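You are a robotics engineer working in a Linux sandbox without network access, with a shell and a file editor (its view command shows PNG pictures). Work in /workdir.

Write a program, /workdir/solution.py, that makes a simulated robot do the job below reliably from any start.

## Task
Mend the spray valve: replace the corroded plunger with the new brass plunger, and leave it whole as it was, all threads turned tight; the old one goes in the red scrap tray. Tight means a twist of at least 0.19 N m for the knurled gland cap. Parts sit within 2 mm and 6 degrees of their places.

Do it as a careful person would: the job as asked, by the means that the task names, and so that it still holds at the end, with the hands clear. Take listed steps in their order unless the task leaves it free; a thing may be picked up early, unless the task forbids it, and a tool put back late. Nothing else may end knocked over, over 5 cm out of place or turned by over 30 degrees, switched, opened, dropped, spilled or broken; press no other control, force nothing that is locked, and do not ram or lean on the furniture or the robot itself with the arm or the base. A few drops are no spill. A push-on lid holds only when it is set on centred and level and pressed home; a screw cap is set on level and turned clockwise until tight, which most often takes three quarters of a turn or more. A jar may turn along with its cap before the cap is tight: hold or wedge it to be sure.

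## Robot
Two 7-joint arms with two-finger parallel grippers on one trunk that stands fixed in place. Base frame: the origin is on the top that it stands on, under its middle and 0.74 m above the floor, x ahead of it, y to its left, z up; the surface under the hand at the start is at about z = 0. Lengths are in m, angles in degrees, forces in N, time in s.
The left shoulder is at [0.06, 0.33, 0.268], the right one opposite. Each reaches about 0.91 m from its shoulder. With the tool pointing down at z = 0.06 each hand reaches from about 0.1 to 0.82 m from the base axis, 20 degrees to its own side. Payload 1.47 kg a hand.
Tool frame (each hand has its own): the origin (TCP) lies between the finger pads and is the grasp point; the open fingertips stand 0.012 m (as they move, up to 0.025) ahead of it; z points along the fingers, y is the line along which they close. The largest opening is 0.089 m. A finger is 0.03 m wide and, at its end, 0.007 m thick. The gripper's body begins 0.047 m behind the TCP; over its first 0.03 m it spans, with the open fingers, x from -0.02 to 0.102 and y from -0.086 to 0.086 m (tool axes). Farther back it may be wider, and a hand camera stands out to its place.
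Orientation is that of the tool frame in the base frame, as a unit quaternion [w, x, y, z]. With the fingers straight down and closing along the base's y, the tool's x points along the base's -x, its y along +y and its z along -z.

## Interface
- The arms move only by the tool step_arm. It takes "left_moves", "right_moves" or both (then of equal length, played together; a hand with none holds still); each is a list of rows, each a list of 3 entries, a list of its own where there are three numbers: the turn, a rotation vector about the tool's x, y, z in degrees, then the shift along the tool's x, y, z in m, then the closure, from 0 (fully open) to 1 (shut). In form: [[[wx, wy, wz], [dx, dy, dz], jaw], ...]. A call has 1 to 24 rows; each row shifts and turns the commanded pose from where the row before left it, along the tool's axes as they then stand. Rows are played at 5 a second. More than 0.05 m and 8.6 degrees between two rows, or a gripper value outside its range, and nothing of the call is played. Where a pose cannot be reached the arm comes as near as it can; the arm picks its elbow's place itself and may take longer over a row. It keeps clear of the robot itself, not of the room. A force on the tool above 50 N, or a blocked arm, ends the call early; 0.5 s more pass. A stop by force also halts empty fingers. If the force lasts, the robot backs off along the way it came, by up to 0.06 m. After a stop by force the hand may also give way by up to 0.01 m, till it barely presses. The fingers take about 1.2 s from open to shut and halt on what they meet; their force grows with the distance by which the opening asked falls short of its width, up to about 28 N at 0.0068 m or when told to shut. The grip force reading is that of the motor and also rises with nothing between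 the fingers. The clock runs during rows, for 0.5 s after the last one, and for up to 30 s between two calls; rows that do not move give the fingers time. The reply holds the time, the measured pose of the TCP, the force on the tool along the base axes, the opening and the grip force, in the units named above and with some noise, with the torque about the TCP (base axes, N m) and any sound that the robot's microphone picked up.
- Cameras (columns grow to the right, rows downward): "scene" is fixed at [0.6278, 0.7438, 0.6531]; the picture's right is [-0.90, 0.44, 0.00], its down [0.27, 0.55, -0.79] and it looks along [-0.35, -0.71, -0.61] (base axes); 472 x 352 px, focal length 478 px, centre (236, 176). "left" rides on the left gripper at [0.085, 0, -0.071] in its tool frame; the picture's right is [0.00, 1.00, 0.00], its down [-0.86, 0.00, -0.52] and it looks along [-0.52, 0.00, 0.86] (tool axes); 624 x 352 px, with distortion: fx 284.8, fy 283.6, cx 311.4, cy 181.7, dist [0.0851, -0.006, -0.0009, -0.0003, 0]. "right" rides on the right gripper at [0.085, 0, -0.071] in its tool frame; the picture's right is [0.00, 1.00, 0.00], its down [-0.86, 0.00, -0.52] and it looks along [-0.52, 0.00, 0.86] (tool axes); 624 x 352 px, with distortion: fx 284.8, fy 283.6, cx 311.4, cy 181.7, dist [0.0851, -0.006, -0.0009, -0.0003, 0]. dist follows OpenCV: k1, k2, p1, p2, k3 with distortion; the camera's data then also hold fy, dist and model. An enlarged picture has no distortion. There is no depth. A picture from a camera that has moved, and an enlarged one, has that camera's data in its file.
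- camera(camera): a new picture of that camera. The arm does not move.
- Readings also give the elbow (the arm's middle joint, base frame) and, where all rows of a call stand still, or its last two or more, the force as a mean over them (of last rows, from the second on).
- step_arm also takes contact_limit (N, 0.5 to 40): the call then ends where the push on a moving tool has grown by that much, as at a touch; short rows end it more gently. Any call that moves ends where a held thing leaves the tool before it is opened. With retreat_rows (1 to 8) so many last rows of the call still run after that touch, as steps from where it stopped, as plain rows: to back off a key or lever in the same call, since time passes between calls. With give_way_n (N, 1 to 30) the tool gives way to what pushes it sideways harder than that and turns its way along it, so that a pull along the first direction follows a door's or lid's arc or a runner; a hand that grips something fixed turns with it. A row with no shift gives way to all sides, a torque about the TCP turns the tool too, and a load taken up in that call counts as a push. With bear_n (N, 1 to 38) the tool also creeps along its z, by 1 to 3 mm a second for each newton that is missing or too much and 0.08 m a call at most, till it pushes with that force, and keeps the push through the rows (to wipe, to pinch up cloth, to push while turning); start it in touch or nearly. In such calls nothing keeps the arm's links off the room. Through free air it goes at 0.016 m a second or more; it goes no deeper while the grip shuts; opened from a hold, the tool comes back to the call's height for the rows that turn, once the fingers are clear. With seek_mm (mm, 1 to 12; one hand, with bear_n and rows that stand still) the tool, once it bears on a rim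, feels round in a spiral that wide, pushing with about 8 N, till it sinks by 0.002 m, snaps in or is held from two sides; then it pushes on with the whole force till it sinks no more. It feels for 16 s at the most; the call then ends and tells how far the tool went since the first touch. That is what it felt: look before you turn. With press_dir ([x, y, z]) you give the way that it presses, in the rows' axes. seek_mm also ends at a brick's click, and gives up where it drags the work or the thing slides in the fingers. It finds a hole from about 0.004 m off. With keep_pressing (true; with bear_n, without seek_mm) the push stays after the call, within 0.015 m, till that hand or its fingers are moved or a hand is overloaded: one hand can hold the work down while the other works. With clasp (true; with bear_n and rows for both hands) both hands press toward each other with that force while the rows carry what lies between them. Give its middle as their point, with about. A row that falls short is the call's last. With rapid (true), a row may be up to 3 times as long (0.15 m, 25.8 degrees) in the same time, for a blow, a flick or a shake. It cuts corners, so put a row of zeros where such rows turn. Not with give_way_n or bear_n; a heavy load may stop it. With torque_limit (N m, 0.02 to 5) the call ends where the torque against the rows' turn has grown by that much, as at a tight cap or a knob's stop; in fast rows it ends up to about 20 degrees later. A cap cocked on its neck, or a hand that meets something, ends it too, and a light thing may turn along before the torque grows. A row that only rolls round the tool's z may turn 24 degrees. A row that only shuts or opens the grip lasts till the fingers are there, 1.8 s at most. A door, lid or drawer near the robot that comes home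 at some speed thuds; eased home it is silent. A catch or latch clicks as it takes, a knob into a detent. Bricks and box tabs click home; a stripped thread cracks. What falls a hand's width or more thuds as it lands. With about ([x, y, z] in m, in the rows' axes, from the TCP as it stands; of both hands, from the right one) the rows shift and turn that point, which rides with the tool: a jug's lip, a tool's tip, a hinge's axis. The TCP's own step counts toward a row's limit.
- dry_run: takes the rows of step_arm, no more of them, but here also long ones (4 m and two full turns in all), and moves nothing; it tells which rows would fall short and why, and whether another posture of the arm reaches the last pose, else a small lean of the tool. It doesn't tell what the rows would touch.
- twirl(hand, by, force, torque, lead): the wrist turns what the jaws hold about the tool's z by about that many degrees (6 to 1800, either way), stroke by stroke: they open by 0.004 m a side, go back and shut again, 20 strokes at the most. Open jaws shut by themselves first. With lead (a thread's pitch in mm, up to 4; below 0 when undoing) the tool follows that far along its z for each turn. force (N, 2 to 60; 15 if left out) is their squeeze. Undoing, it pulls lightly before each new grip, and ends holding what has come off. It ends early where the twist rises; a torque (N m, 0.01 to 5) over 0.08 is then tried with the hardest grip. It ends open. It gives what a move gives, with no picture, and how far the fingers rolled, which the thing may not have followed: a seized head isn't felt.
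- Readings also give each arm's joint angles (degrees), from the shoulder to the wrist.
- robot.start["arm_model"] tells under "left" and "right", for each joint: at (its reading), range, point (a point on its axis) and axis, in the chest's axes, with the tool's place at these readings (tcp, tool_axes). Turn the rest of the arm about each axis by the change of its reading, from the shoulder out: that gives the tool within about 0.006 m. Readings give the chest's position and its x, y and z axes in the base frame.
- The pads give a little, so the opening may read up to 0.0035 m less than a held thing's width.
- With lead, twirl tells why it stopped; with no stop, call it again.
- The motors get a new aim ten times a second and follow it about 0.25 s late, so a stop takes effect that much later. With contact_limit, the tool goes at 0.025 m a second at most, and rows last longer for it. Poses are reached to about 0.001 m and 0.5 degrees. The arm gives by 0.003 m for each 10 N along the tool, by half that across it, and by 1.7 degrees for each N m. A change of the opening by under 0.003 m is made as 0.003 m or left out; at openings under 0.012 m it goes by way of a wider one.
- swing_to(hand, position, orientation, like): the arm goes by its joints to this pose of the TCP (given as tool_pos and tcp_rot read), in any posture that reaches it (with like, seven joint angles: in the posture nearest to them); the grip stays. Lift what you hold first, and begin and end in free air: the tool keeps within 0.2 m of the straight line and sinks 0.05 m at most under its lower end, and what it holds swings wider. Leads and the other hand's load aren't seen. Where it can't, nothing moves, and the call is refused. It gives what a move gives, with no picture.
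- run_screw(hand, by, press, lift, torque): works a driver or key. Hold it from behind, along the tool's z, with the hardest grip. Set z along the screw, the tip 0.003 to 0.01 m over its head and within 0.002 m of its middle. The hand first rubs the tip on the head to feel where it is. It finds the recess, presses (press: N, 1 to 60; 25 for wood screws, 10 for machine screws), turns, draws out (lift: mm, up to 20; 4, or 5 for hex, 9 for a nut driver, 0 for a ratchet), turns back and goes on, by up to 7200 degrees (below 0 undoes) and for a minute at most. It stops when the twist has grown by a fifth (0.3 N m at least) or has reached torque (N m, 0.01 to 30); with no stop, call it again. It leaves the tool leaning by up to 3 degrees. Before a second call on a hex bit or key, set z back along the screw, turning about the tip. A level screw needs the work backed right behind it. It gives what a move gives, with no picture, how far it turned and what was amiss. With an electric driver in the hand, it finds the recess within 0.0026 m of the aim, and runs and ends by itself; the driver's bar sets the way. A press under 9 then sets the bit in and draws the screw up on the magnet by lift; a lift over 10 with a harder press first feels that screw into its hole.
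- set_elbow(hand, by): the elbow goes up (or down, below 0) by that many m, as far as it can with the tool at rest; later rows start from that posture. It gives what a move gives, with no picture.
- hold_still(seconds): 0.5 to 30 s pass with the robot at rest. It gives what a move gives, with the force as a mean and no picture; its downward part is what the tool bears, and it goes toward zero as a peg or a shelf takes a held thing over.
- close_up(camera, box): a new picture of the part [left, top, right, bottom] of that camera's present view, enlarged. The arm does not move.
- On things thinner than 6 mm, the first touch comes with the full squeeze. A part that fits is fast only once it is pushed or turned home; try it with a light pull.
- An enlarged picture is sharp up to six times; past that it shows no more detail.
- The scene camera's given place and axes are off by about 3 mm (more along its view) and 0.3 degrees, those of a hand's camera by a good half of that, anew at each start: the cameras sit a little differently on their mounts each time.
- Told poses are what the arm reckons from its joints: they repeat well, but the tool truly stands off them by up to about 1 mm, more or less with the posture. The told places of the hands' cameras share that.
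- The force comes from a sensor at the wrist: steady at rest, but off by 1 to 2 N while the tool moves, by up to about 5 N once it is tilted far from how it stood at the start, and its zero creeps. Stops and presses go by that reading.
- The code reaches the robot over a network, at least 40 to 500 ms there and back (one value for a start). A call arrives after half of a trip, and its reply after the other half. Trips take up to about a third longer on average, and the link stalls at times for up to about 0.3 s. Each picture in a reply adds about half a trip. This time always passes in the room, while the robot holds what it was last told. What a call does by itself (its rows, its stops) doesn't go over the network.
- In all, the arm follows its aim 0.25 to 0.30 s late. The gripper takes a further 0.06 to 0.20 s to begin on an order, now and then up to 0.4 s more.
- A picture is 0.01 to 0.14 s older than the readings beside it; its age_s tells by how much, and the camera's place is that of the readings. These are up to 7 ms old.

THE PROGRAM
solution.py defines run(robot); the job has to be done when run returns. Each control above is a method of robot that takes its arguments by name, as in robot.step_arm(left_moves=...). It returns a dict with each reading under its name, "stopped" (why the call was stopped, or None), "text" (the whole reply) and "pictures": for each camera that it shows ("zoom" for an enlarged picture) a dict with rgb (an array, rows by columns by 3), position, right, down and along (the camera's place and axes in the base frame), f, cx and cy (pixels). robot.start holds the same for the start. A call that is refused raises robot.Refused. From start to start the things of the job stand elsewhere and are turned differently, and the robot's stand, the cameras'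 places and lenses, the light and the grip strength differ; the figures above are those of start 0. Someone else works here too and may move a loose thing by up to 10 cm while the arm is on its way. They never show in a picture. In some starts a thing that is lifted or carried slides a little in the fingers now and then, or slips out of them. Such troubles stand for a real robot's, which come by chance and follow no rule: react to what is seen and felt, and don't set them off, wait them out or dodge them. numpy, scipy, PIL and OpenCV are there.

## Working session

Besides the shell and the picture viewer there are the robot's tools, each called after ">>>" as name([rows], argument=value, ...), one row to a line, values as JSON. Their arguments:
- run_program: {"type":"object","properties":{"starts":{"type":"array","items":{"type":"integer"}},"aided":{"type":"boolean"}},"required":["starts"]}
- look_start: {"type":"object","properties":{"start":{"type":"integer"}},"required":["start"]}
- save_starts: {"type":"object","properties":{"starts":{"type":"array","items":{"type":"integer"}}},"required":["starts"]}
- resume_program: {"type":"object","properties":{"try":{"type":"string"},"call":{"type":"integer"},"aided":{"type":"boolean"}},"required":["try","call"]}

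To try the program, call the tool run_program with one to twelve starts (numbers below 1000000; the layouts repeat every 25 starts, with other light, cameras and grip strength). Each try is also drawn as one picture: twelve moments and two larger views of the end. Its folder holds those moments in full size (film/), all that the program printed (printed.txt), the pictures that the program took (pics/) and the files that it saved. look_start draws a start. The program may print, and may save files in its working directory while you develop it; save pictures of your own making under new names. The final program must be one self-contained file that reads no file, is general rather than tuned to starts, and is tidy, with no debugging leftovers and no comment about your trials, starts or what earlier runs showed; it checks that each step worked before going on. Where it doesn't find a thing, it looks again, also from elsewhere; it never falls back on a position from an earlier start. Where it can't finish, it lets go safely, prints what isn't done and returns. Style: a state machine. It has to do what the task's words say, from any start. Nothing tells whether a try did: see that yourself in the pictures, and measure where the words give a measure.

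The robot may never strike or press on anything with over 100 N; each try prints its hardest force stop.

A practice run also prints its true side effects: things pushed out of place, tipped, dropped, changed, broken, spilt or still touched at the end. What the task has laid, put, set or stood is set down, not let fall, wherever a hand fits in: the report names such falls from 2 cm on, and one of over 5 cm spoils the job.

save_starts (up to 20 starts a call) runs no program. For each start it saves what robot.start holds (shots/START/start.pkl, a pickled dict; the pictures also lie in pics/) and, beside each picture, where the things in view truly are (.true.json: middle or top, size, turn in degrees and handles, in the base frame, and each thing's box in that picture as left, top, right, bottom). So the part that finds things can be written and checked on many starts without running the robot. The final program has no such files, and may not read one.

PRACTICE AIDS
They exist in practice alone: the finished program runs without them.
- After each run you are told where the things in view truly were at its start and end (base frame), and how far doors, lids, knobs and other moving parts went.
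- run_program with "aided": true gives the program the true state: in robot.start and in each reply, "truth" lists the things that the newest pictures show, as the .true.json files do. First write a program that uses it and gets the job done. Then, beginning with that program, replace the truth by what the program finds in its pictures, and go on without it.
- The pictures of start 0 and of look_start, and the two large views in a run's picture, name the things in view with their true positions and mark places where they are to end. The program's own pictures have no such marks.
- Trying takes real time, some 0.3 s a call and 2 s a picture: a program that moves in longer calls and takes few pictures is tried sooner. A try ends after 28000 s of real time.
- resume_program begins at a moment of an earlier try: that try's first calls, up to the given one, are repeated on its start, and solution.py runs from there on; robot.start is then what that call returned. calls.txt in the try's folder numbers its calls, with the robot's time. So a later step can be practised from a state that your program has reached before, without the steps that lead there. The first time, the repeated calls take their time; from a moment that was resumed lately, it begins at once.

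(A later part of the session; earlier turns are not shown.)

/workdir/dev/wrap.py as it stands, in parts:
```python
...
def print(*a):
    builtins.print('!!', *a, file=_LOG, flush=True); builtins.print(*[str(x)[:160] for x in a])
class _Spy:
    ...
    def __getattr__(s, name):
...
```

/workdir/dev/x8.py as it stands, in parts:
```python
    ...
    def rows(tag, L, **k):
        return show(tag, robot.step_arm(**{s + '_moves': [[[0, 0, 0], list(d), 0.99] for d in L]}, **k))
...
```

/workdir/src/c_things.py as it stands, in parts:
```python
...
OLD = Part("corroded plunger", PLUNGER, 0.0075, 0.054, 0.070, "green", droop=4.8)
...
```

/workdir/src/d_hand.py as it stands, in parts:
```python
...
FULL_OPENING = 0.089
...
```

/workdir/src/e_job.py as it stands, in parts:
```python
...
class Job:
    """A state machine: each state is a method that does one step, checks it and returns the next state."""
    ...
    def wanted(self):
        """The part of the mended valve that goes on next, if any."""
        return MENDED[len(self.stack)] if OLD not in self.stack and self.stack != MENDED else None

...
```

```bash
cd /workdir && cat src/e_job.py
```

```text
# ---------------------------------------------------------------- the job

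CRUISE = 0.150          # the lowest point of the hand and its load passes over everything at this height
OVER_VALVE = 0.185      # heights of the TCP for a look
OVER_TRAY = 0.105
SPARE_OPENING = 0.014
SCOOP = -25             # pitch at which a toppled part is taken; a quarter turn from there stands it up
TIGHT = 0.28            # N m, well over what is asked
BELIEVED = 0.3          # least score of a fit that is taken for true
MOST_HITCHES = 14


def hand_clearance(places, yaws, pitch, opening, obstacles):
    """The room between the hand and the obstacles (x, y, radius, top), for each place of its TCP and each yaw."""
    offsets = obstacles[:, :2] - places[:, None, None, :2]
    along = (offsets * heading(yaws)[..., None, :2]).sum(axis=-1)
    across = np.abs((offsets * heading(yaws + 90)[..., None, :2]).sum(axis=-1))
    room = np.full(along.shape, 1.0)
    for xs, zs, side in (((-0.015, 0.015), (FINGER_LEAD, 0.007), opening / 2 + 0.008),
                         ((-0.015, 0.015), (0.007, -0.013), opening / 2 + 0.017),
                         ((-0.020, 0.020), (-0.013, -0.047), opening / 2 + 0.045),
                         ((-0.020, 0.102), (-0.047, -0.077), 0.086),
                         ((-0.045, 0.110), (-0.077, -0.200), 0.086),
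                         ((-0.090, 0.090), (-0.200, -0.380), 0.090)):
        corners = grid(xs, [0], zs).reshape(-1, 3) @ Aim(places[0], 0, pitch).rotation.T
        (back, _, low), (front, _, _) = corners.min(axis=0), corners.max(axis=0)
        gap = np.hypot(np.maximum(np.maximum(along - front, back - along), 0), np.maximum(across - side, 0))
        room = np.where(obstacles[:, 3] > places[0, 2] + low - 0.003, np.minimum(room, gap - obstacles[:, 2]), room)
    return room.min(axis=-1)


class Job:
    """A state machine: each state is a method that does one step, checks it and returns the next state."""

    def __init__(self, robot):
        self.robot = robot
        self.hands = [Hand(robot, side) for side in ("left", "right")]
        self.scene_gains = white_balance([robot.start["pictures"]["scene"]])
        self.hand = None
        self.valve, self.sighted = None, False
        self.trays = {}
        self.stack, self.perch = WORN, 0.0      # the parts on the valve, and how far the topmost is off its seat
        self.tight = False
        self.loose = {}                         # poses of the parts that are neither on the valve nor held
        self.last_seen = {}
        self.held = self.hold = None            # the part in the fingers, and its pose in the tool's frame
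        self.hitches = 0
        self.chance = np.random.default_rng(0)

    def run(self):
        state = self.survey
        while state:
            try:
                state = state()
            except Hitch as hitch:
                print(f"{state.__name__}: {hitch}")
                self.hitches += 1
                state = self.recover if self.hitches < MOST_HITCHES else self.give_up

    # ------------------------------------------------------------ states

    def survey(self):
        """Finds the valve and the trays, picks the arm that serves them best and parks the other."""
        pictures = self.robot.start["pictures"]
        views = [View(pictures["scene"], self.scene_gains)]
        views += [View(pictures[hand.side], hand.gains) for hand in self.hands]
        for twist in (None, 1, 0, -1):
            for hand in self.hands if twist is not None else ():
                with suppress(Hitch):
                    self.park(hand, twist)
                views += [hand.look(), self.look_at_scene()]
            valve = find_valve(views, capped=True)
            self.trays = {colour: find_tray(views, colour) for colour in TRAY_SIZES}
            if valve.score > 0.9 and all(tray.score > 0.5 for tray in self.trays.values()):
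                break
        else:
            raise Hitch("the valve or a tray is not to be seen")
        self.valve, self.last_seen[NEW] = valve.foot, self.trays["yellow"].centre
        places = np.array([self.valve] + [tray.centre for tray in self.trays.values()])
        busy, idle = sorted(self.hands, key=lambda hand: apart(places, hand.arm.base).max())
        self.park(idle)
        busy.swing(busy.aim_near(at_height(self.valve, 0.27)))
        self.hand = busy
        return self.choose

    def choose(self):
        if not self.sighted:
            return self.sight_valve
        if self.held:
            return self.put_on if self.held is self.wanted() and self.hold.score else self.set_down
        if self.missing():
            return self.search
        if OLD in self.stack or not self.top_is_home():
            return self.unscrew if self.stack[-1] is GLAND else self.take_off
        return self.pick_up if self.wanted() or not self.scrapped() else self.inspect

    def sight_valve(self):
        """Looks at the valve from three sides, which tells both its axis and how the camera truly sits."""
        hand = self.hand
        self.travel(hand.aim_near(at_height(self.valve, 0.27)))
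        self.valve = find_valve([hand.look()], CAP in self.stack, area_round(self.valve, 0.15), MM).foot
        shape, seat = (self.stack[-1].shape, self.stack[-1].seat + self.perch) if self.stack else (NECK, 0)
        azimuth, level = hand.azimuth(self.valve), max(OVER_VALVE, self.cruise_level())
        side = np.sign(hand.aim.yaw - azimuth) or 1
        sightings, offsets = [], []
        for twist in (115, 0, -115):
            hand.move(Aim(at_height(self.valve, level), azimuth + side * twist), width=None if self.held else 0.05)
            guess = Pose(at_height(self.valve, seat))
            view = hand.look_closely(np.array([guess.foot, guess.at(shape.height)]), 0.03)
            pose = fit(view, shape, guess, 0.009)
            pose = fit(view, shape, pose, 0.003, shifts=(EAST, NORTH, unit(view.eye - pose.foot)))
            if pose.score < BELIEVED:
                raise Hitch("the valve is not where it seemed to be")
            sightings.append(pose.foot - seat * UP)
            offsets.append(np.hstack([np.eye(3)[:, :2], -view.axes.T]))
        solution = np.linalg.lstsq(np.vstack(offsets), np.concatenate(sightings), rcond=None)[0]
        note("sight", solution, (np.vstack(offsets) @ solution - np.concatenate(sightings)) * 1000)
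        self.valve, self.sighted = at_height(solution, 0), True
        hand.mount = hand.mount + solution[2:]
        return self.choose

    def search(self):
        """Looks for a part whose place is not known: where it was last seen first, then farther afield."""
        hand, part = self.hand, self.missing()[0]
        if part is self.next_on_valve():
            self.visit_valve(hand.aim_near(self.valve).yaw, part)
            if part in self.stack:
                return self.choose
        last = self.last_seen[part]
        spots = [last] + [tray.centre for tray in self.trays.values()] + [self.valve]
        spots += list(last + 0.16 * heading(self.chance.uniform(0, 360) + np.arange(0, 360, 72)))
        for count, spot in enumerate(spots):
            spot = self.nearest_safe(spot)
            aim = hand.aim_near(at_height(spot, 0.21))
            twist = self.chance.uniform(-TWIST_LIMIT, TWIST_LIMIT)
            self.travel(Aim(aim.position, hand.azimuth(spot) + twist) if count else aim, width=FULL_OPENING)
            view = hand.look()
            self.track_tray(view)
            for axes in ([UP], toppled_axes(part)):
                for guess in find_part(view, part, at_height(spot, TRAY_FLOOR), axes):
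                    note("candidate", part.name, guess.foot, guess.axis, guess.score)
                    if guess.score > 0.7 * BELIEVED and self.is_unclaimed(guess, part):
                        pose = self.measure(part, guess, 0.004)
                        if pose.score > BELIEVED + 0.05:
                            self.loose[part] = pose
                            return self.choose
        raise Hitch(f"the {part.name} is not to be found")

    def take_off(self):
        part = self.stack[-1]
        self.visit_valve(self.hand.aim_near(self.valve).yaw, part)
        self.grasp(part, Pose(at_height(self.valve, part.seat + self.perch)))
        return self.lift_off

    def unscrew(self):
        hand = self.hand
        azimuth = hand.azimuth(self.valve)
        self.visit_valve(azimuth - TWIST_LIMIT, GLAND)
        self.grasp(GLAND, Pose(at_height(self.valve, GLAND.seat + self.perch)))
        self.tight = False
        for _ in range(10):
            self.stroke(azimuth + TWIST_LIMIT)
            if hand.aim.position[2] > GLAND.seat + GLAND.grip + 0.8 * THREAD_LENGTH:
                level = hand.aim
                if not hand.move(level.raised(0.005), step=0.002, contact_limit=5):
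                    self.hold = Pose(GLAND.grip * UP, -UP, 1.0)
                    return self.lift_off
                hand.move(level)
            self.regrip(azimuth - TWIST_LIMIT)
        raise Hitch("the gland cap does not come off")

    def lift_off(self):
        hand = self.hand
        self.stack, self.perch = self.stack[:-1], 0.0
        if hand.move(hand.aim.raised(0.008), contact_limit=25):
            self.stack += (self.held,)
            raise Hitch(f"the {self.held.name} is stuck")
        hand.move(hand.aim.at(self.cruise_level()))
        self.check_hold()
        self.check_valve()
        return self.choose

    def set_down(self):
        """Stands the held part on a bare spot of its tray; one that is head down is only laid on its side."""
        hand, part = self.hand, self.held
        colour = "red" if part is OLD else "yellow"
        view = self.visit_tray(colour)
        self.check_hold()
        aim, pose = self.free_place(view, self.trays[colour], part)
        self.travel(aim.raised(0.025))
        if not hand.move(aim.raised(0.004), contact_limit=4):
            hand.move(aim.raised(-0.008), step=0.0015, contact_limit=2.5)
        if hand.position[2] > aim.position[2] + 0.02:
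            raise Hitch(f"something is under the {part.name}")
        self.release()
        self.loose[part] = pose
        self.visit_part(part, hand.aim.yaw)
        return self.choose

    def pick_up(self):
        hand = self.hand
        part = self.wanted() if self.scrapped() else OLD
        pose = self.visit_part(part, self.best_yaw(part))
        self.grasp(part, pose)
        del self.loose[part]
        hand.move(hand.aim.raised(0.02))
        self.check_hold()
        return self.choose

    def put_on(self):
        hand, part = self.hand, self.held
        yaw = hand.azimuth(self.valve) + TWIST_LIMIT if part is GLAND else hand.aim_near(self.valve).yaw
        self.travel(self.holding_aim(at_height(self.valve, CRUISE), yaw))
        self.check_valve()
        self.check_hold()
        seat = part.seat + THREAD_LENGTH * (part is GLAND)
        aim = self.holding_aim(at_height(self.valve, seat), yaw)
        entry = NECK.height if part is NEW else NEW.seat + PLUNGER.height
        hand.move(aim.raised(entry - seat + 0.01))
        hand.move(aim.raised(0.003), step=0.004, contact_limit=4)
        if hand.position[2] > aim.position[2] + 0.006:
            hand.seek(force=5)
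        else:
            hand.move(aim.raised(-0.006), step=0.0015, contact_limit=12 if part is CAP else 3)
        note("seated", part.name, (hand.position - aim.position) * 1000)
        if hand.position[2] > aim.position[2] + 0.008:
            raise Hitch(f"the {part.name} does not go home")
        self.stack += (part,)
        return self.tighten if part is GLAND else self.let_go

    def tighten(self):
        """Runs the gland cap down till it bears, then turns it on in small steps till it takes the full twist."""
        hand = self.hand
        azimuth, top = hand.azimuth(self.valve), hand.aim.position[2]
        for stroke in range(10):
            if self.stroke(azimuth - TWIST_LIMIT, roll=23.5 if stroke < 5 else 12, torque_limit=0.1):
                if self.twist_home(azimuth):
                    break
            self.regrip(azimuth + TWIST_LIMIT)
        else:
            raise Hitch("the gland cap does not get tight")
        if top - hand.aim.position[2] < THREAD_LENGTH / 2:
            raise Hitch("the gland cap binds too soon")
        self.tight = True
        return self.let_go

    def let_go(self):
        hand = self.hand
        self.release()
        hand.move(hand.aim.at(OVER_VALVE))
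        self.check_valve()
        if not self.top_is_home():
            raise Hitch(f"the {self.stack[-1].name} sits too high")
        return self.choose

    def inspect(self):
        """Makes sure that the old plunger is still in the scrap tray, and takes the hand clear."""
        self.visit_part(OLD, self.hand.aim_near(self.loose[OLD].foot).yaw)
        if not self.scrapped():
            return self.choose
        self.hand.move(self.hand.aim.at(0.25))
        print("The valve is mended and the corroded plunger is in the scrap tray.")
        return None

    def recover(self):
        """Backs straight out of whatever went wrong; a part that is still held is stood down and taken anew."""
        hand = self.hand
        if not hand:
            return self.survey
        if self.held and hand.grips(self.held.width) and self.held not in self.stack:
            self.hold.score = 0.0
        elif self.held or hand.read("gripper_force") > 5:
            self.release()
        hand.move(hand.aim.at(max(hand.aim.position[2], self.cruise_level())))
        hand.steady()
        return self.choose

    def give_up(self):
        hand = self.hand
        if self.held and self.held not in self.stack:
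            with suppress(Hitch):
                self.set_down()
        with suppress(Hitch):
            if self.held and self.held not in self.stack:
                hand.move(hand.aim.at(0), contact_limit=4)
        with suppress(Hitch):
            if hand:
                self.release()
                hand.move(hand.aim.at(0.25))
        undone = [f"the {part.name} is not on the valve" for part in MENDED if part not in self.stack]
        undone += [f"the {part.name} is not home" for part in self.stack[-1:] if not self.top_is_home()]
        undone += ["the corroded plunger is not in the scrap tray"] * (not self.scrapped())
        print("Not done:", "; ".join(undone) or "the last check")

    # ------------------------------------------------------------ what is where

    def wanted(self):
        """The part of the mended valve that goes on next, if any."""
        return MENDED[len(self.stack)] if OLD not in self.stack and self.stack != MENDED else None

    def next_on_valve(self):
        """The part that could have dropped onto the valve as it now stands, if any."""
        if not self.stack and OLD in self.missing():
            return OLD
        return (MENDED + (None,))[len(self.stack)]

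    def missing(self):
        return [part for part in WORN + (NEW,) if part not in (*self.stack, *self.loose, self.held)]

    def scrapped(self):
        if OLD not in self.loose:
            return False
        ends = np.array([self.loose[OLD].foot, self.loose[OLD].at(PLUNGER.height)])
        return self.trays["red"].margin(ends).min() > 0

    def top_is_home(self):
        return not self.stack or self.perch < self.stack[-1].play and (self.stack[-1] is not GLAND or self.tight)

    def is_unclaimed(self, pose, part):
        others = [self.valve] + [other.foot for other in self.loose.values()]
        return apart(np.array(others), pose.at(part.shape.height / 2)).min() > 0.015

    def floor_under(self, point):
        return at_height(point, TRAY_FLOOR * any(tray.margin(point) > 0 for tray in self.trays.values()))

    def nearest_safe(self, point):
        """The nearest point to this one that lies over a tray or beside the valve, where nothing tall can stand."""
        known = [tray.points(grid(*[np.linspace(-1, 1, 7)] * 2).reshape(-1, 2) * np.divide(tray.size, 2))
                 for tray in self.trays.values()]
        known = np.vstack([np.linspace(self.valve, places, 6).reshape(-1, 3) for places in known])
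        known = known[self.hand.reaches(known)]
        return known[apart(known, point).argmin()]

    # ------------------------------------------------------------ looks

    def look_at_scene(self):
        return View(self.robot.camera(camera="scene")["pictures"]["scene"], self.scene_gains)

    def track_tray(self, view):
        """Corrects the place of the tray under the hand, if a view shows it well, and carries its parts along."""
        colour, old = min(self.trays.items(), key=lambda item: apart(item[1].centre, self.hand.position))
        new = find_tray([view], colour)
        note("tray", colour, new.centre, new.yaw, new.score)
        if new.score > 0.5 and apart(new.centre, old.centre) < 0.2:
            self.trays[colour] = new
            for pose in self.loose.values():
                if old.margin(pose.foot) > 0 and apart(new.centre, old.centre) > 0.03:
                    pose.foot = pose.foot + new.centre - old.centre

    def visit_tray(self, colour):
        """Looks at a tray from over its middle, and returns the view."""
        hand = self.hand
        for level in (self.cruise_level(), 0.3, self.cruise_level()):
            before = self.trays[colour]
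            self.travel(hand.aim_near(at_height(before.centre, level)))
            view = hand.look()
            self.track_tray(view)
            if self.trays[colour] is not before and apart(self.trays[colour].centre, before.centre) < 0.04:
                return view
        raise Hitch(f"the {colour} tray is not to be seen")

    def measure(self, part, guess, span):
        """The pose of a part that rests near a guess, from an enlarged picture."""
        guess = resting(part.shape, self.floor_under(guess.at(part.shape.height / 2)), guess.axis)
        view = self.hand.look_closely(np.array([guess.foot, guess.at(part.shape.height)]), part.shape.radius + 0.016)
        pose = fit(view, part.shape, guess, [span, span] + [0.004] * guess.lying, swivels=[UP] * guess.lying)
        note("measure", part.name, (pose.foot - guess.foot) * 1000, pose.axis, pose.score)
        return pose

    def visit_part(self, part, yaw):
        """Goes over a loose part and measures its pose."""
        guess = self.loose[part]
        self.last_seen[part] = guess.foot
        self.travel(Aim(at_height(guess.at(part.shape.height / 2), OVER_TRAY), yaw), width=part.width + SPARE_OPENING)
        self.loose[part] = self.measure(part, guess, 0.012)
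        if self.loose[part].score < BELIEVED:
            del self.loose[part]
            raise Hitch(f"the {part.name} is not where it was")
        return self.loose[part]

    def visit_valve(self, yaw, part):
        self.travel(Aim(at_height(self.valve, OVER_VALVE), yaw), width=part.width + SPARE_OPENING)
        self.check_valve()

    def check_valve(self):
        """Reads from a picture which parts are on the valve and how high the topmost sits."""
        view = self.hand.look_closely(np.array([self.valve + 0.06 * UP, self.valve + 0.145 * UP]), 0.025)
        expected, fallen = self.stack, self.next_on_valve()
        stacks = [expected, expected[:-1]] + [expected + (fallen,)] * (fallen in self.missing())
        pose = max((fit(view, stack_shape(stack), Pose(self.valve), 0.003, keep=2) for stack in stacks),
                   key=lambda pose: pose.score)
        readings = [(stack, perch * MM) for stack in stacks for perch in np.arange(0, 15.1, 1.5)]
        stack, perch = max(readings, key=lambda reading: match(view, stack_shape(*reading), pose))
        note("valve", len(stack), perch, (pose.foot - self.valve) * 1000, pose.score)
        if match(view, stack_shape(stack, perch), pose) < 0.8 * BELIEVED or apart(pose.foot, self.valve) > 0.002:
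            self.sighted = False
            raise Hitch("the valve has moved")
        self.stack, self.perch = stack, perch
        if len(stack) < len(expected):
            self.last_seen[expected[-1]] = self.valve
            raise Hitch(f"the {expected[-1].name} is not on the valve")

    def check_hold(self):
        """Makes sure that the part is still in the fingers, and sees how far it has slid along them."""
        hand, part = self.hand, self.held
        if not hand.grips(part.width):
            raise Hitch(f"the {part.name} has slipped out")
        if self.hold.axis[2] < -0.99:
            position, rotation = hand.position, hand.rotation
            guess = Pose(position + rotation @ self.hold.foot, rotation @ self.hold.axis)
            view = hand.look_closely(np.array([guess.foot, guess.at(part.shape.height)]), part.shape.radius + 0.01)
            pose = fit(view, part.shape, guess, (0.012, 0.001), shifts=rotation.T[[2, 1]])
            slide = (pose.foot - guess.foot) @ rotation[:, 2]
            note("hold", part.name, slide * 1000, self.hold.foot * 1000, pose.score)
            if slide > 0.002 and pose.score > 0.8 * BELIEVED:
                self.hold.foot = self.hold.foot + slide * UP

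    # ------------------------------------------------------------ room for the hand

    def obstacles(self, but):
        """What stands in the hand's way, as rows of x, y, radius and top."""
        rows = [(0, 0, 0.08, 1), (*self.valve[:2], 0.02, 0.14), (*self.valve[:2], 0.06, 0.08)]
        rows += [(*hand.arm.base[:2], 0.07, 1) for hand in self.hands]
        rows += [(*point[:2], 0.003, TRAY_RIM) for tray in self.trays.values() for point in tray.rim()]
        rows += [(*pose.at(part.shape.height / 2)[:2], part.shape.radius, pose.foot[2] + part.shape.height)
                 for part, pose in self.loose.items() if part is not but]
        return np.array(rows)

    def rate_yaws(self, places, pitch, part):
        """For each place of the TCP the yaws that the wrist allows, and how good each is."""
        twists = np.linspace(-1, 1, 27) * (TWIST_LIMIT if pitch < 30 else 90)
        yaws = np.array([self.hand.azimuth(place) + twists for place in places])
        tray = min(self.trays.values(), key=lambda tray: apart(tray.centre, places[0]))
        unknown = np.array([(*point[:2], 0, 1) for point in tray.rim(beyond=0.045)])
        room, room_to_unknown = (hand_clearance(places, yaws, pitch, part.width + SPARE_OPENING, obstacles)
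                                 for obstacles in (self.obstacles(but=part), unknown))
        ratings = np.minimum(room, 0.02) + 0.5 * np.minimum(room_to_unknown, 0.01)
        ratings -= 2e-5 * np.abs(yaws - self.hand.aim.yaw)
        return yaws, ratings + 0.0005 * self.hitches * self.chance.random(yaws.shape)

    def best_yaw(self, part):
        pose = self.loose[part]
        if pose.lying:
            return self.hand.aim_at(pose.foot, bearing(pose.axis)).yaw
        place = at_height(pose.foot, TRAY_FLOOR + part.grip)
        yaws, ratings = self.rate_yaws(place[None], 0 if pose.upright else SCOOP, part)
        return yaws[0, ratings[0].argmax()]

    def free_place(self, view, tray, part):
        """The aim at which to let go of the held part in a tray, and the pose in which that leaves it."""
        places = tray.points(grid(*[np.arange(-0.1, 0.105, 0.01)] * 2).reshape(-1, 2))
        places = places[(tray.margin(places) > part.shape.radius + 0.022) & self.hand.reaches(places)]
        if not len(places):
            raise Hitch("the tray is out of reach")
        sample = self.holding_aim(places[0], 0)
        yaws, ratings = self.rate_yaws(places + (sample.position - places[0]) * UP, sample.pitch, part)
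        others = [pose.foot for pose in self.loose.values() if tray.margin(pose.foot) > 0]
        spread = np.min([apart(places, other) for other in others], axis=0) if others else tray.margin(places)
        bare = np.minimum(bare_reach(view, places) - part.shape.radius, 0.02)
        best = (ratings.max(axis=1) + 2 * bare + 0.1 * spread).argmax()
        note("place", part.name, places[best], ratings[best].max(), bare[best], spread[best])
        aim = self.holding_aim(places[best], yaws[best, ratings[best].argmax()])
        pose = resting(part.shape, places[best], aim.rotation @ self.hold.axis)
        return Aim(pose.foot - aim.rotation @ self.hold.foot, aim.yaw, aim.pitch), pose

    # ------------------------------------------------------------ movements

    def park(self, hand, twist=1):
        """Draws a hand up and in, along the way that its arm already points."""
        azimuth = hand.azimuth(hand.aim.position)
        twist *= np.clip(hand.aim.yaw - azimuth, -TWIST_LIMIT, TWIST_LIMIT)
        hand.swing(Aim(hand.arm.base + 0.27 * heading(azimuth) + 0.61 * UP, azimuth + twist))

    def cruise_level(self):
        return CRUISE + (np.linalg.norm(self.hold.foot) if self.held else FINGER_LEAD)

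    def travel(self, aim, width=None):
        """Goes up, over with the fingers down, and down to an aim."""
        hand = self.hand
        nearby = apart(aim.position, hand.aim.position) < 0.02 and abs(aim.yaw - hand.aim.yaw) < 5
        level = 0 if nearby and abs(aim.pitch - hand.aim.pitch) < 5 else self.cruise_level()
        start, end = (point.at(max(level, point.position[2])) for point in (hand.aim, aim))
        if not level:
            hand.move(start.at(max(start.position[2], end.position[2])), aim, width=width)
            return
        hand.move(start, Aim(start.position, start.yaw))
        hand.steady()
        hand.move(Aim(end.position, end.yaw), end, aim, width=width)

    def holding_aim(self, foot, yaw):
        """The aim at which the held part stands as upright as the wrist allows, with its foot at a place."""
        pitch = min(np.degrees(np.arctan2(self.hold.axis[0], -self.hold.axis[2])), SCOOP + 95)
        return Aim(foot - Aim(foot, yaw, pitch).rotation @ self.hold.foot, yaw, pitch)

    def grasp(self, part, pose):
        """Takes a part from above; a toppled one with the fingertips on the floor and the hand leaning."""
        hand = self.hand
        if pose.upright:
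            aim = Aim(pose.at(part.grip), hand.aim.yaw)
            hand.move(aim.at(min(hand.aim.position[2], pose.foot[2] + part.shape.height + 0.031)))
            if hand.move(aim, contact_limit=5):
                raise Hitch(f"the fingers met something on the way to the {part.name}")
        else:
            floor = self.floor_under(pose.at(0.8 * part.grip))
            aim = Aim(floor + FINGER_LEAD * UP, self.best_yaw(part) if pose.lying else hand.aim.yaw, SCOOP)
            self.travel(aim.raised(0.05))
            hand.move(aim.raised(0.01), contact_limit=4)
            hand.move(aim, step=0.0015, contact_limit=3)
            hand.move(hand.aim.raised(0.001))
        hand.set_opening(part.width - SQUEEZE)
        note("grip", part.name, hand.read("opening"), hand.read("gripper_force"))
        if not hand.grips(part.width):
            raise Hitch(f"the fingers missed the {part.name}")
        rotation, in_plane = hand.aim.rotation, np.array([1, 0, 1])
        self.held = part
        self.hold = Pose((pose.foot - hand.position) @ rotation * in_plane, unit(pose.axis @ rotation * in_plane),
                         float(pose.upright))

    def release(self):
        """Opens the fingers a little; what they held is missing until it is seen again."""
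        hand = self.hand
        if self.held:
            self.last_seen[self.held] = hand.position
        width = self.held.width if self.held else hand.read("opening")
        self.held = self.hold = None
        hand.set_opening(min(width + SPARE_OPENING, FULL_OPENING))

    def stroke(self, yaw, **options):
        """Turns the gland cap along its thread; tells whether a limit ended the turn."""
        aim = self.hand.aim
        return self.hand.move(Aim(aim.position + (yaw - aim.yaw) / 360 * THREAD_PITCH * UP, yaw), **options)

    def regrip(self, yaw):
        hand = self.hand
        hand.move(hand.aim, Aim(hand.aim.position, yaw), width=GLAND.width + 0.008)
        hand.set_opening(GLAND.width - SQUEEZE)
        if not hand.grips(GLAND.width):
            raise Hitch("the fingers missed the gland cap")

    def twist_home(self, azimuth):
        """Turns the gland cap on by small steps; tells whether it came to take the full twist."""
        hand = self.hand
        if hand.aim.yaw - azimuth < 50 - TWIST_LIMIT:
            self.regrip(azimuth - 40)
        for _ in range(15):
            self.stroke(hand.aim.yaw - 4)
            if abs(hand.read("torque")[2]) > TIGHT:
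                return True
        return False


def run(robot):
    Job(robot).run()
```

```bash
cd /workdir && cat dev/wrap.py mk.sh sumr.py ctx.py dev/tl.py; ls; ls runs 2>/dev/null | tail -30
```

```text
# ================= development wrapper (not part of the final program)
import builtins, time as _time, traceback
np.set_printoptions(precision=4, suppress=True, linewidth=220)
_LOG = open('log.txt', 'w')
_T0 = _time.time()
def note(*a):
    builtins.print('  #', *[round(x, 4) if isinstance(x, float) else x for x in a], file=_LOG, flush=True)
def print(*a):
    builtins.print('!!', *a, file=_LOG, flush=True); builtins.print(*[str(x)[:160] for x in a])
class _Spy:
    def __init__(s, robot):
        s._r = robot; s.start = robot.start; s.Refused = robot.Refused; s.n = 0; s.last = {}; s.side = 'left'
        s._truth(robot.start)
    def _truth(s, r):
        for t in r.get('truth', []):
            if 'centre' not in t: continue
            v = (t['centre'], t['tilt'], t['yaw'])
            o = s.last.get(t['name'])
            if o is None or o[0] != v[0] or o[1] != v[1] or abs(wrap(o[2] - v[2])) > 3:
                builtins.print('      T', t['name'], *v, file=_LOG)
                s.last[t['name']] = v
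    def __getattr__(s, name):
        f = getattr(s._r, name)
        def call(**k):
            s.n += 1
            if name in ('camera', 'close_up'): _PICS[0] += 1
            try: r = f(**k)
            except s.Refused as e:
                builtins.print(s.n, name, 'REFUSED', e, file=_LOG, flush=True); raise
            side = k.get('hand') or ('left' if 'left_moves' in k else 'right' if 'right_moves' in k else None)
            if side:
                rows = k.get(side + '_moves', [])
                ex = [l for l in r['text'].split('\n') if not l.startswith(('left_', 'right_', 'chest', 'clock')) and 'joints allow' not in l]
                builtins.print(s.n, name[:5], side[0], len(rows), {a: b for a, b in k.items() if not isinstance(b, list) and a != 'hand'} or '', 't%.1f/%.0f' % (r['clock'], _time.time() - _T0), r[side + '_tool_pos'], 'F', r[side + '_force'], 'T', r[side + '_torque'][2], 'op', r[side + '_opening'], r[side + '_gripper_force'], 'J', [round(j) for j in r[side + '_joint angles']], 'STOP' if r['stopped'] else '', ' '.join(ex)[:200], file=_LOG)
            else:
                builtins.print(s.n, name, k.get('camera', ''), file=_LOG)
            s._truth(r); _LOG.flush()
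            return r
        return call
def _trace(name):
    f = getattr(Job, name)
    def g(self, *a, **k):
        builtins.print('==', name, self.held.name if self.held else '', len(self.stack), file=_LOG); return f(self, *a, **k)
    g.__name__ = name; setattr(Job, name, g)
for _n in 'survey sight_valve take_off unscrew lift_off set_down pick_up put_on tighten let_go recover inspect give_up search'.split():
    if hasattr(Job, _n): _trace(_n)
_PICS = [-1]; _REC = []
_view_init = View.__init__
def _vi(self, picture, gains=1.0, tcp=None, mount=None):
    _view_init(self, picture, gains, tcp, mount); self.dev = (_PICS[0], gains, mount)
View.__init__ = _vi
_fit = fit
def fit(view, shape, guess, *a, **k):
    import sys, pickle
    p = _fit(view, shape, guess, *a, **k)
    fr = sys._getframe(1); job = fr.f_locals.get('self'); part = fr.f_locals.get('part')
    if isinstance(job, Job):
        _REC.append(dict(fn=fr.f_code.co_name, pic=view.dev[0], gains=view.dev[1], mount=view.dev[2], part=part and part.name, stack=[q.name for q in job.stack], held=job.held and job.held.name, guess=(guess.foot, guess.axis), found=(p.foot, p.axis, p.score), tool=(job.hand.position, job.hand.rotation), valve=job.valve, truth=dict(job.robot.last)))
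        pickle.dump(_REC, open('fits.pkl', 'wb'))
    return p
_run = run
def run(robot):
    try: _run(_Spy(robot))
    except Exception:
        builtins.print(traceback.format_exc(), file=_LOG, flush=True); builtins.print(traceback.format_exc()[-600:])
#!/bin/bash
cd /workdir; cat src/[a-z]_*.py dev/wrap.py "$@" > solution.py; python3 -m pyflakes solution.py 2>/dev/null | head; python3 -c "import ast;ast.parse(open('solution.py').read())"; wc -l solution.py
import re,sys,glob,numpy as np
# per run: hitches, slides (TCP z minus held part's centre z), things that moved
for d in sorted(glob.glob(f'/workdir/runs/{sys.argv[1]}*'),key=lambda d:int(d.split('start')[1])):
    L=open(d+'/log.txt').read().split('\n'); held=None; out=[]; seq=[]; first={}; ev=[]; state=''; p=np.zeros(3); n=0
    for l in L:
        m=re.match(r'(\d+) (step_|swing|hold_|twirl) . .*? t[\d./]+ \[([-\d.]+), ([-\d.]+), ([-\d.]+)\]',l)
        if m: p=np.array([float(x) for x in m.groups()[2:]]); n=m.group(1)
        if l.startswith('=='): state=l[3:]
        if (l.startswith('!!') and 'is mended' not in l) or 'Traceback' in l or 'REFUSED' in l: ev.append(f'@{n} '+l[:130])
        if m and 'STOP' in l and not re.search('changed by as|torque grew',l): ev.append(f'@{n} '+l[l.index('STOP'):][:110])
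        if l.startswith('  # grip'): held=re.match(r'  # grip (.*?) 0\.',l).group(1); seq=[]; out.append((held,seq))
        m=re.match(r'      T (.*) \[(.*)\] (\S+) (\S+)',l)
        if m:
            c=np.array(eval(m.group(2))); k=m.group(1)
            if k==held and np.linalg.norm((c-p)[:2])<0.012 and abs((p-c)[2]-.023)<0.02: seq.append(((p-c)[2]*1000,float(m.group(3))))
            elif k in first and k!=held and np.linalg.norm(c-first[k])>0.004 and not re.search('plunger|spring|bush|cap',k): ev.append(f'@{n} [{state}] {k} moved {first[k]}->{c}')
            elif k in first and k!=held and np.linalg.norm(c-first[k])>0.008: ev.append(f'@{n} [{state}] {k} moved {first[k]}->{c} tilt {m.group(3)}')
            first[k]=c
    for h,q in out:
        if len(q)>1:
            q=np.array(q)
            if np.ptp(q[:,0])>2.2 or q[:,1].max()>2: ev.append('slide %s %s tilt %s'%(h,' '.join('%.0f'%x for x in q[:,0]),q[:,1].max()))
    print(d.split('/')[-1],'calls',n,'OK' if any(l.startswith('!! The valve is mended') for l in L) else 'UNFINISHED'); [print('     ',e) for e in ev]
import sys,re
d,pat,a,b=sys.argv[1],sys.argv[2],int(sys.argv[3]),int(sys.argv[4])
L=open(f'/workdir/runs/{d}/log.txt').read().split('\n'); last=-1
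for i,l in enumerate(L):
    if re.search(pat,l):
        for j in range(max(i-a,last+1),min(len(L),i+b+1)):
            x=re.sub(r' J \[[-\d, ]+\]','',L[j]); x=re.sub(r'stopped in row (\d+) \(\w+ hand\): ',r'r\1 ',x); x=x.replace("{'contact_limit': ","{c").replace('the force on the tool changed by as much as was asked','contact'); x=re.sub(r'; the commanded.*','',x)
            print(x[:150]); last=j
        print('...')
import sys,json,time,glob,pickle
from PIL import Image
exec(open('/workdir/src/a_head.py').read()); exec(open('/workdir/src/b_view.py').read())
np.set_printoptions(precision=4,suppress=True,linewidth=200)
def pic(path):
    c=json.load(open(path.replace('.png','.json'))); c['rgb']=np.array(Image.open(path).convert('RGB')); return c
def draw(view,items,scale=1,crop=None):
    im=cv2.resize(view.rgb.clip(0,255).astype(np.uint8),None,fx=scale,fy=scale,interpolation=cv2.INTER_CUBIC)
    allu=[]
    for shape,pose in items:
        P,_=seen_outline(view,shape,pose); U=(view.project(P)+0.5)*scale-0.5; allu.append(U)
        for u in U: cv2.circle(im,(int(round(u[0])),int(round(u[1]))),max(0,scale//2),(255,0,0),-1)
    if crop:
        c=(np.vstack(allu).min(0)+np.vstack(allu).max(0))/2
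        im=cv2.getRectSubPix(im,crop,(float(round(c[0]))+0.5,float(round(c[1]))+0.5))
    return im
def sheet(ims,n,out='/tmp/a.png'):
    h=max(i.shape[0] for i in ims); w=max(i.shape[1] for i in ims)
    M=np.zeros((h*((len(ims)+n-1)//n),w*n,3),np.uint8)
    for k,i in enumerate(ims): M[h*(k//n):h*(k//n)+i.shape[0],w*(k%n):w*(k%n)+i.shape[1]]=i
    Image.fromarray(M).save(out)
def ground(view,uv,z):
    d=np.r_[(np.array(uv)-view.centre)/view.focal,1]@view.axes
    return view.eye+d*(z-view.eye[2])/d[2]
def records(run):
    d=glob.glob(f'/workdir/runs/{run}')[0]
    files=[f for f in sorted(glob.glob(d+'/pics/*.png'),key=lambda f:int(f.split('/')[-1].split('_')[0])) if '/000_' not in f]
    R=pickle.load(open(d+'/fits.pkl','rb'))
    for r in R: r['file']=files[r['pic']]
    return R
CAM=np.array([[0,1,0],[-0.8552,0,-0.5183],[-0.5183,0,0.8552]])
def tool_of(p,mount=np.array([0.085,0,-0.0705])):
    v=View(p); Rt=v.axes.T@CAM; return v.eye-Rt@mount,Rt
ctx.py
dev
lst.py
mk.sh
mont.py
pics
runs
shots
show.sh
solution.py
src
start0
sumr.py
014_start15
014_start2
014_start21
014_start4
015_start10
015_start11
015_start13
015_start16
015_start17
015_start18
015_start3
015_start5
015_start6
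015_start7
015_start8
015_start9
016_start10
017_start17
018_start25
018_start33
018_start34
018_start35
018_start37
018_start40
018_start41
018_start42
018_start44
018_start45
018_start47
018_start49
```

```bash
cd /workdir && ls runs/018_start25 runs/018_start25/film; cat shots/0/pics/000_scene.true.json 2>/dev/null | head -c 3000; ls shots/0 shots/0/pics; cat mont.py
```

```text
runs/018_start25:
calls.txt
film
film.png
fits.pkl
log.txt
pics
printed.txt
solution.py

runs/018_start25/film:
00_0s.png
01_24s.png
02_56s.png
03_82s.png
04_107s.png
05_135s.png
06_192s.png
07_237s.png
08_297s.png
09_374s.png
10_519s.png
11_623s.png
{"time_s": 0.0, "things": [{"name": "clamped spray head", "centre": [0.351, 0.125, 0.041], "size": [0.23, 0.104, 0.082], "yaw": -143.0, "tilt": 0, "foot_top_z": [0.0, 0.082], "box": [167, 168, 271, 276]}, {"name": "new brass plunger", "centre": [0.554, 0.271, 0.035], "size": [0.016, 0.016, 0.062], "yaw": -125.0, "tilt": 0, "foot_top_z": [0.004, 0.066], "box": [138, 297, 150, 326]}, {"name": "blue push cap", "centre": [0.391, 0.155, 0.129], "size": [0.022, 0.022, 0.018], "yaw": -143.0, "tilt": 0, "foot_top_z": [0.12, 0.138], "box": [201, 185, 214, 199]}, {"name": "knurled gland cap", "centre": [0.391, 0.155, 0.094], "size": [0.036, 0.036, 0.044], "yaw": -143.0, "tilt": 0, "foot_top_z": [0.072, 0.116], "box": [198, 193, 219, 222]}, {"name": "valve scrap", "top": [0.17, -0.028, 0.004], "size": [0.124, 0.154], "yaw": -135.0}, {"name": "spray valve leaflet", "centre": [0.572, 0.012, 0.133], "size": [0.42, 0.193, 0.265], "yaw": -136.0, "tilt": 0, "foot_top_z": [0.0, 0.265], "box": [0, 53, 186, 327]}, {"name": "red scrap tray", "centre": [0.17, -0.028, 0.007], "size": [0.13, 0.16, 0.014], "yaw": -135.0, "tilt": 0, "foot_top_z": [0.0, 0.014], "box": [225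, 138, 305, 184]}]}shots/0:
pics
start.pkl

shots/0/pics:
000_left.json
000_left.png
000_left.true.json
000_right.json
000_right.png
000_right.true.json
000_scene.json
000_scene.png
000_scene.true.json
import sys
from PIL import Image, ImageDraw
out=sys.argv[1]; n=int(sys.argv[2]); fs=sys.argv[3:]
rot=out.endswith('r.png')
ims=[Image.open(f).convert('RGB') for f in fs]
if rot: ims=[i.rotate(180) for i in ims]
w=max(i.width for i in ims); h=max(i.height for i in ims)
M=Image.new('RGB',(w*n,h*((len(ims)+n-1)//n)))
for k,i in enumerate(ims):
    ImageDraw.Draw(i).text((3,3),'/'.join(fs[k].split('/')[-3::2]),fill=(255,0,255))
    M.paste(i,(w*(k%n),h*(k//n)))
M.save(out)
```

View /workdir/start0/pics/000_scene.png

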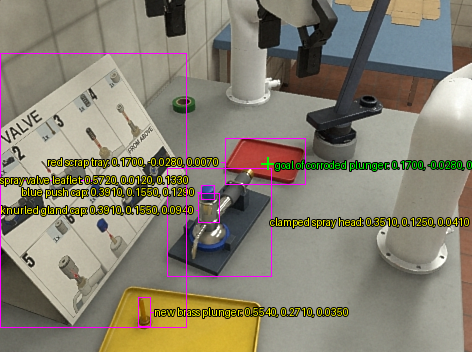

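```bash
cd /workdir && python3 ctx.py 018_start25 'left the|slipped' 3 2 | head -30; python3 ctx.py 018_start37 'left the|slipped' 5 3 | head -30
cat > dev/inject.py <<'EOF'

# ================= practice only: lets held parts fall at random, to exercise the recovery
_INJ = dict(job=None, rng=None, hold=None, left=None, count=0)
_P_DROP, _MAX_DROPS, _ONLY = 0.3, 3, None
_job_init = Job.__init__
def _ji(self, robot):
    _job_init(self, robot); _INJ['job'] = self
    _INJ['rng'] = np.random.default_rng(int(robot.start['pictures']['scene']['rgb'].astype(np.int64).sum()))
    _INJ['seen'] = set()
Job.__init__ = _ji
def _step(s, **k):
    raw = _Spy.__getattr__(s, 'step_arm'); job = _INJ['job']; rng = _INJ['rng']
    if not job or not job.held or job.held in job.stack: return raw(**k)
    if job.hold is not _INJ['hold']:
        _INJ['hold'] = job.hold
        key = (job.held.name, job.held is job.wanted() and job.held is not OLD and OLD in job.loose)
        fresh = key not in _INJ['seen']; _INJ['seen'].add(key)
        p = _P_DROP if _ONLY is None or job.held.name in _ONLY else 0
        _INJ['left'] = rng.uniform(0.03, 0.42) if fresh and rng.random() < p and _INJ['count'] < _MAX_DROPS else None
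    name = job.hand.side + '_moves'; rows = k[name]
    if _INJ['left'] is None or len(k) > 1: return raw(**k)
    for i, row in enumerate(rows):
        _INJ['left'] -= np.linalg.norm(row[1])
        if _INJ['left'] < 0:
            _INJ['left'] = None; _INJ['count'] += 1
            jaw = 1 - (job.held.width + 0.01) / FULL_OPENING
            i = max(0, i - 1)
            raw(**{name: rows[:i] + [[a, b, jaw] for a, b, _ in rows[i:i + 4]]})
            r = dict(raw(**{name: [[[0, 0, 0], [0, 0, 0], rows[0][2]]]}))
            builtins.print('!! INJECT', job.held.name, r[job.hand.side + '_tool_pos'], file=_LOG)
            r['stopped'] = 'the held thing left the tool'
            return r
    return raw(**k)
_Spy.step_arm = _step
EOF
./mk.sh dev/inject.py
```

```text
  # valve 3 0.0 [-0.5  0.3  0. ] 0.5088
== set_down knurled gland cap 3
66 step_ l 2  t131.3/230 [0.3901, 0.1551, 0.1965] F [-0.3, -0.1, -1.5] T 0.0 op 0.036 17.0  
67 step_ l 8  t133.0/234 [0.4997, 0.3087, 0.196] F [-0.1, 0.2, 0.0] T -0.01 op 0.0288 0.0 STOP heard: thud r6 the held thing left the tool
      T new brass plunger [0.556, 0.275, 0.035] 0 -123.0
      T blue push cap [0.48, 0.385, 0.013] 0 -175.0
...
      T knurled gland cap [0.454, 0.242, 0.018] 90 -30.0
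      T yellow parts tray [0.526, 0.345, 0.007] 0 -125.0
!! set_down: r6 the held thing left the tool
== recover knurled gland cap 3
68 step_ l 1  t134.7/236 [0.5, 0.3088, 0.1959] F [0.0, -0.1, 0.2] T 0.0 op 0.05 0.1  
...
205 step_ l 1  t366.9/639 [0.4317, 0.2367, 0.0485] F [-0.1, 0.0, 0.3] T 0.0 op 0.05 0.1  
206 step_ l 1  t369.1/644 [0.4316, 0.2366, 0.0484] F [-0.1, 0.0, 0.3] T 0.0 op 0.034 16.2  
  # grip knurled gland cap 0.034 16.2
207 step_ l 1  t370.1/647 [0.431, 0.237, 0.0685] F [0.2, 0.1, 0.1] T 0.02 op 0.0264 0.0 STOP r1 the held thing left the tool
      T new brass plunger [0.391, 0.155, 0.101] 0 -123.0
      T knurled gland cap [0.438, 0.252, 0.018] 90 -39.0
...
!! pick_up: r1 the held thing left the tool
== recover knurled gland cap 3
208 step_ l 1  t371.2/648 [0.4311, 0.2369, 0.0685] F [0.3, 0.1, 0.1] T 0.02 op 0.0496 0.1  
...
      T knurled gland cap [0.37, 0.122, 0.045] 0 30.0
211 close_up right
      T knurled gland cap [0.37, 0.122, 0.046] 0 30.0
  # hold knurled gland cap 0.0 [-0.4254 -0.     46.    ] 0.4836
== put_on knurled gland cap 3
212 step_ r 5  t306.2/597 [0.3702, 0.1224, 0.1948] F [0.2, 0.1, 0.3] T 0.0 op 0.0292 0.0 STOP r5 the held thing left the tool
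      T knurled gland cap [0.378, 0.128, 0.026] 0 36.0
!! put_on: r5 the held thing left the tool
== recover knurled gland cap 3
...
213 step_ r 1  t307.6/599 [0.3702, 0.122, 0.1946] F [-0.1, 0.3, 0.5] T -0.01 op 0.05 0.1  
214 step_ r 1  t308.4/600 [0.3702, 0.122, 0.1946] F [-0.1, 0.6, 0.5] T -0.01 op 0.05 0.1  
...
1310 solution.py
```

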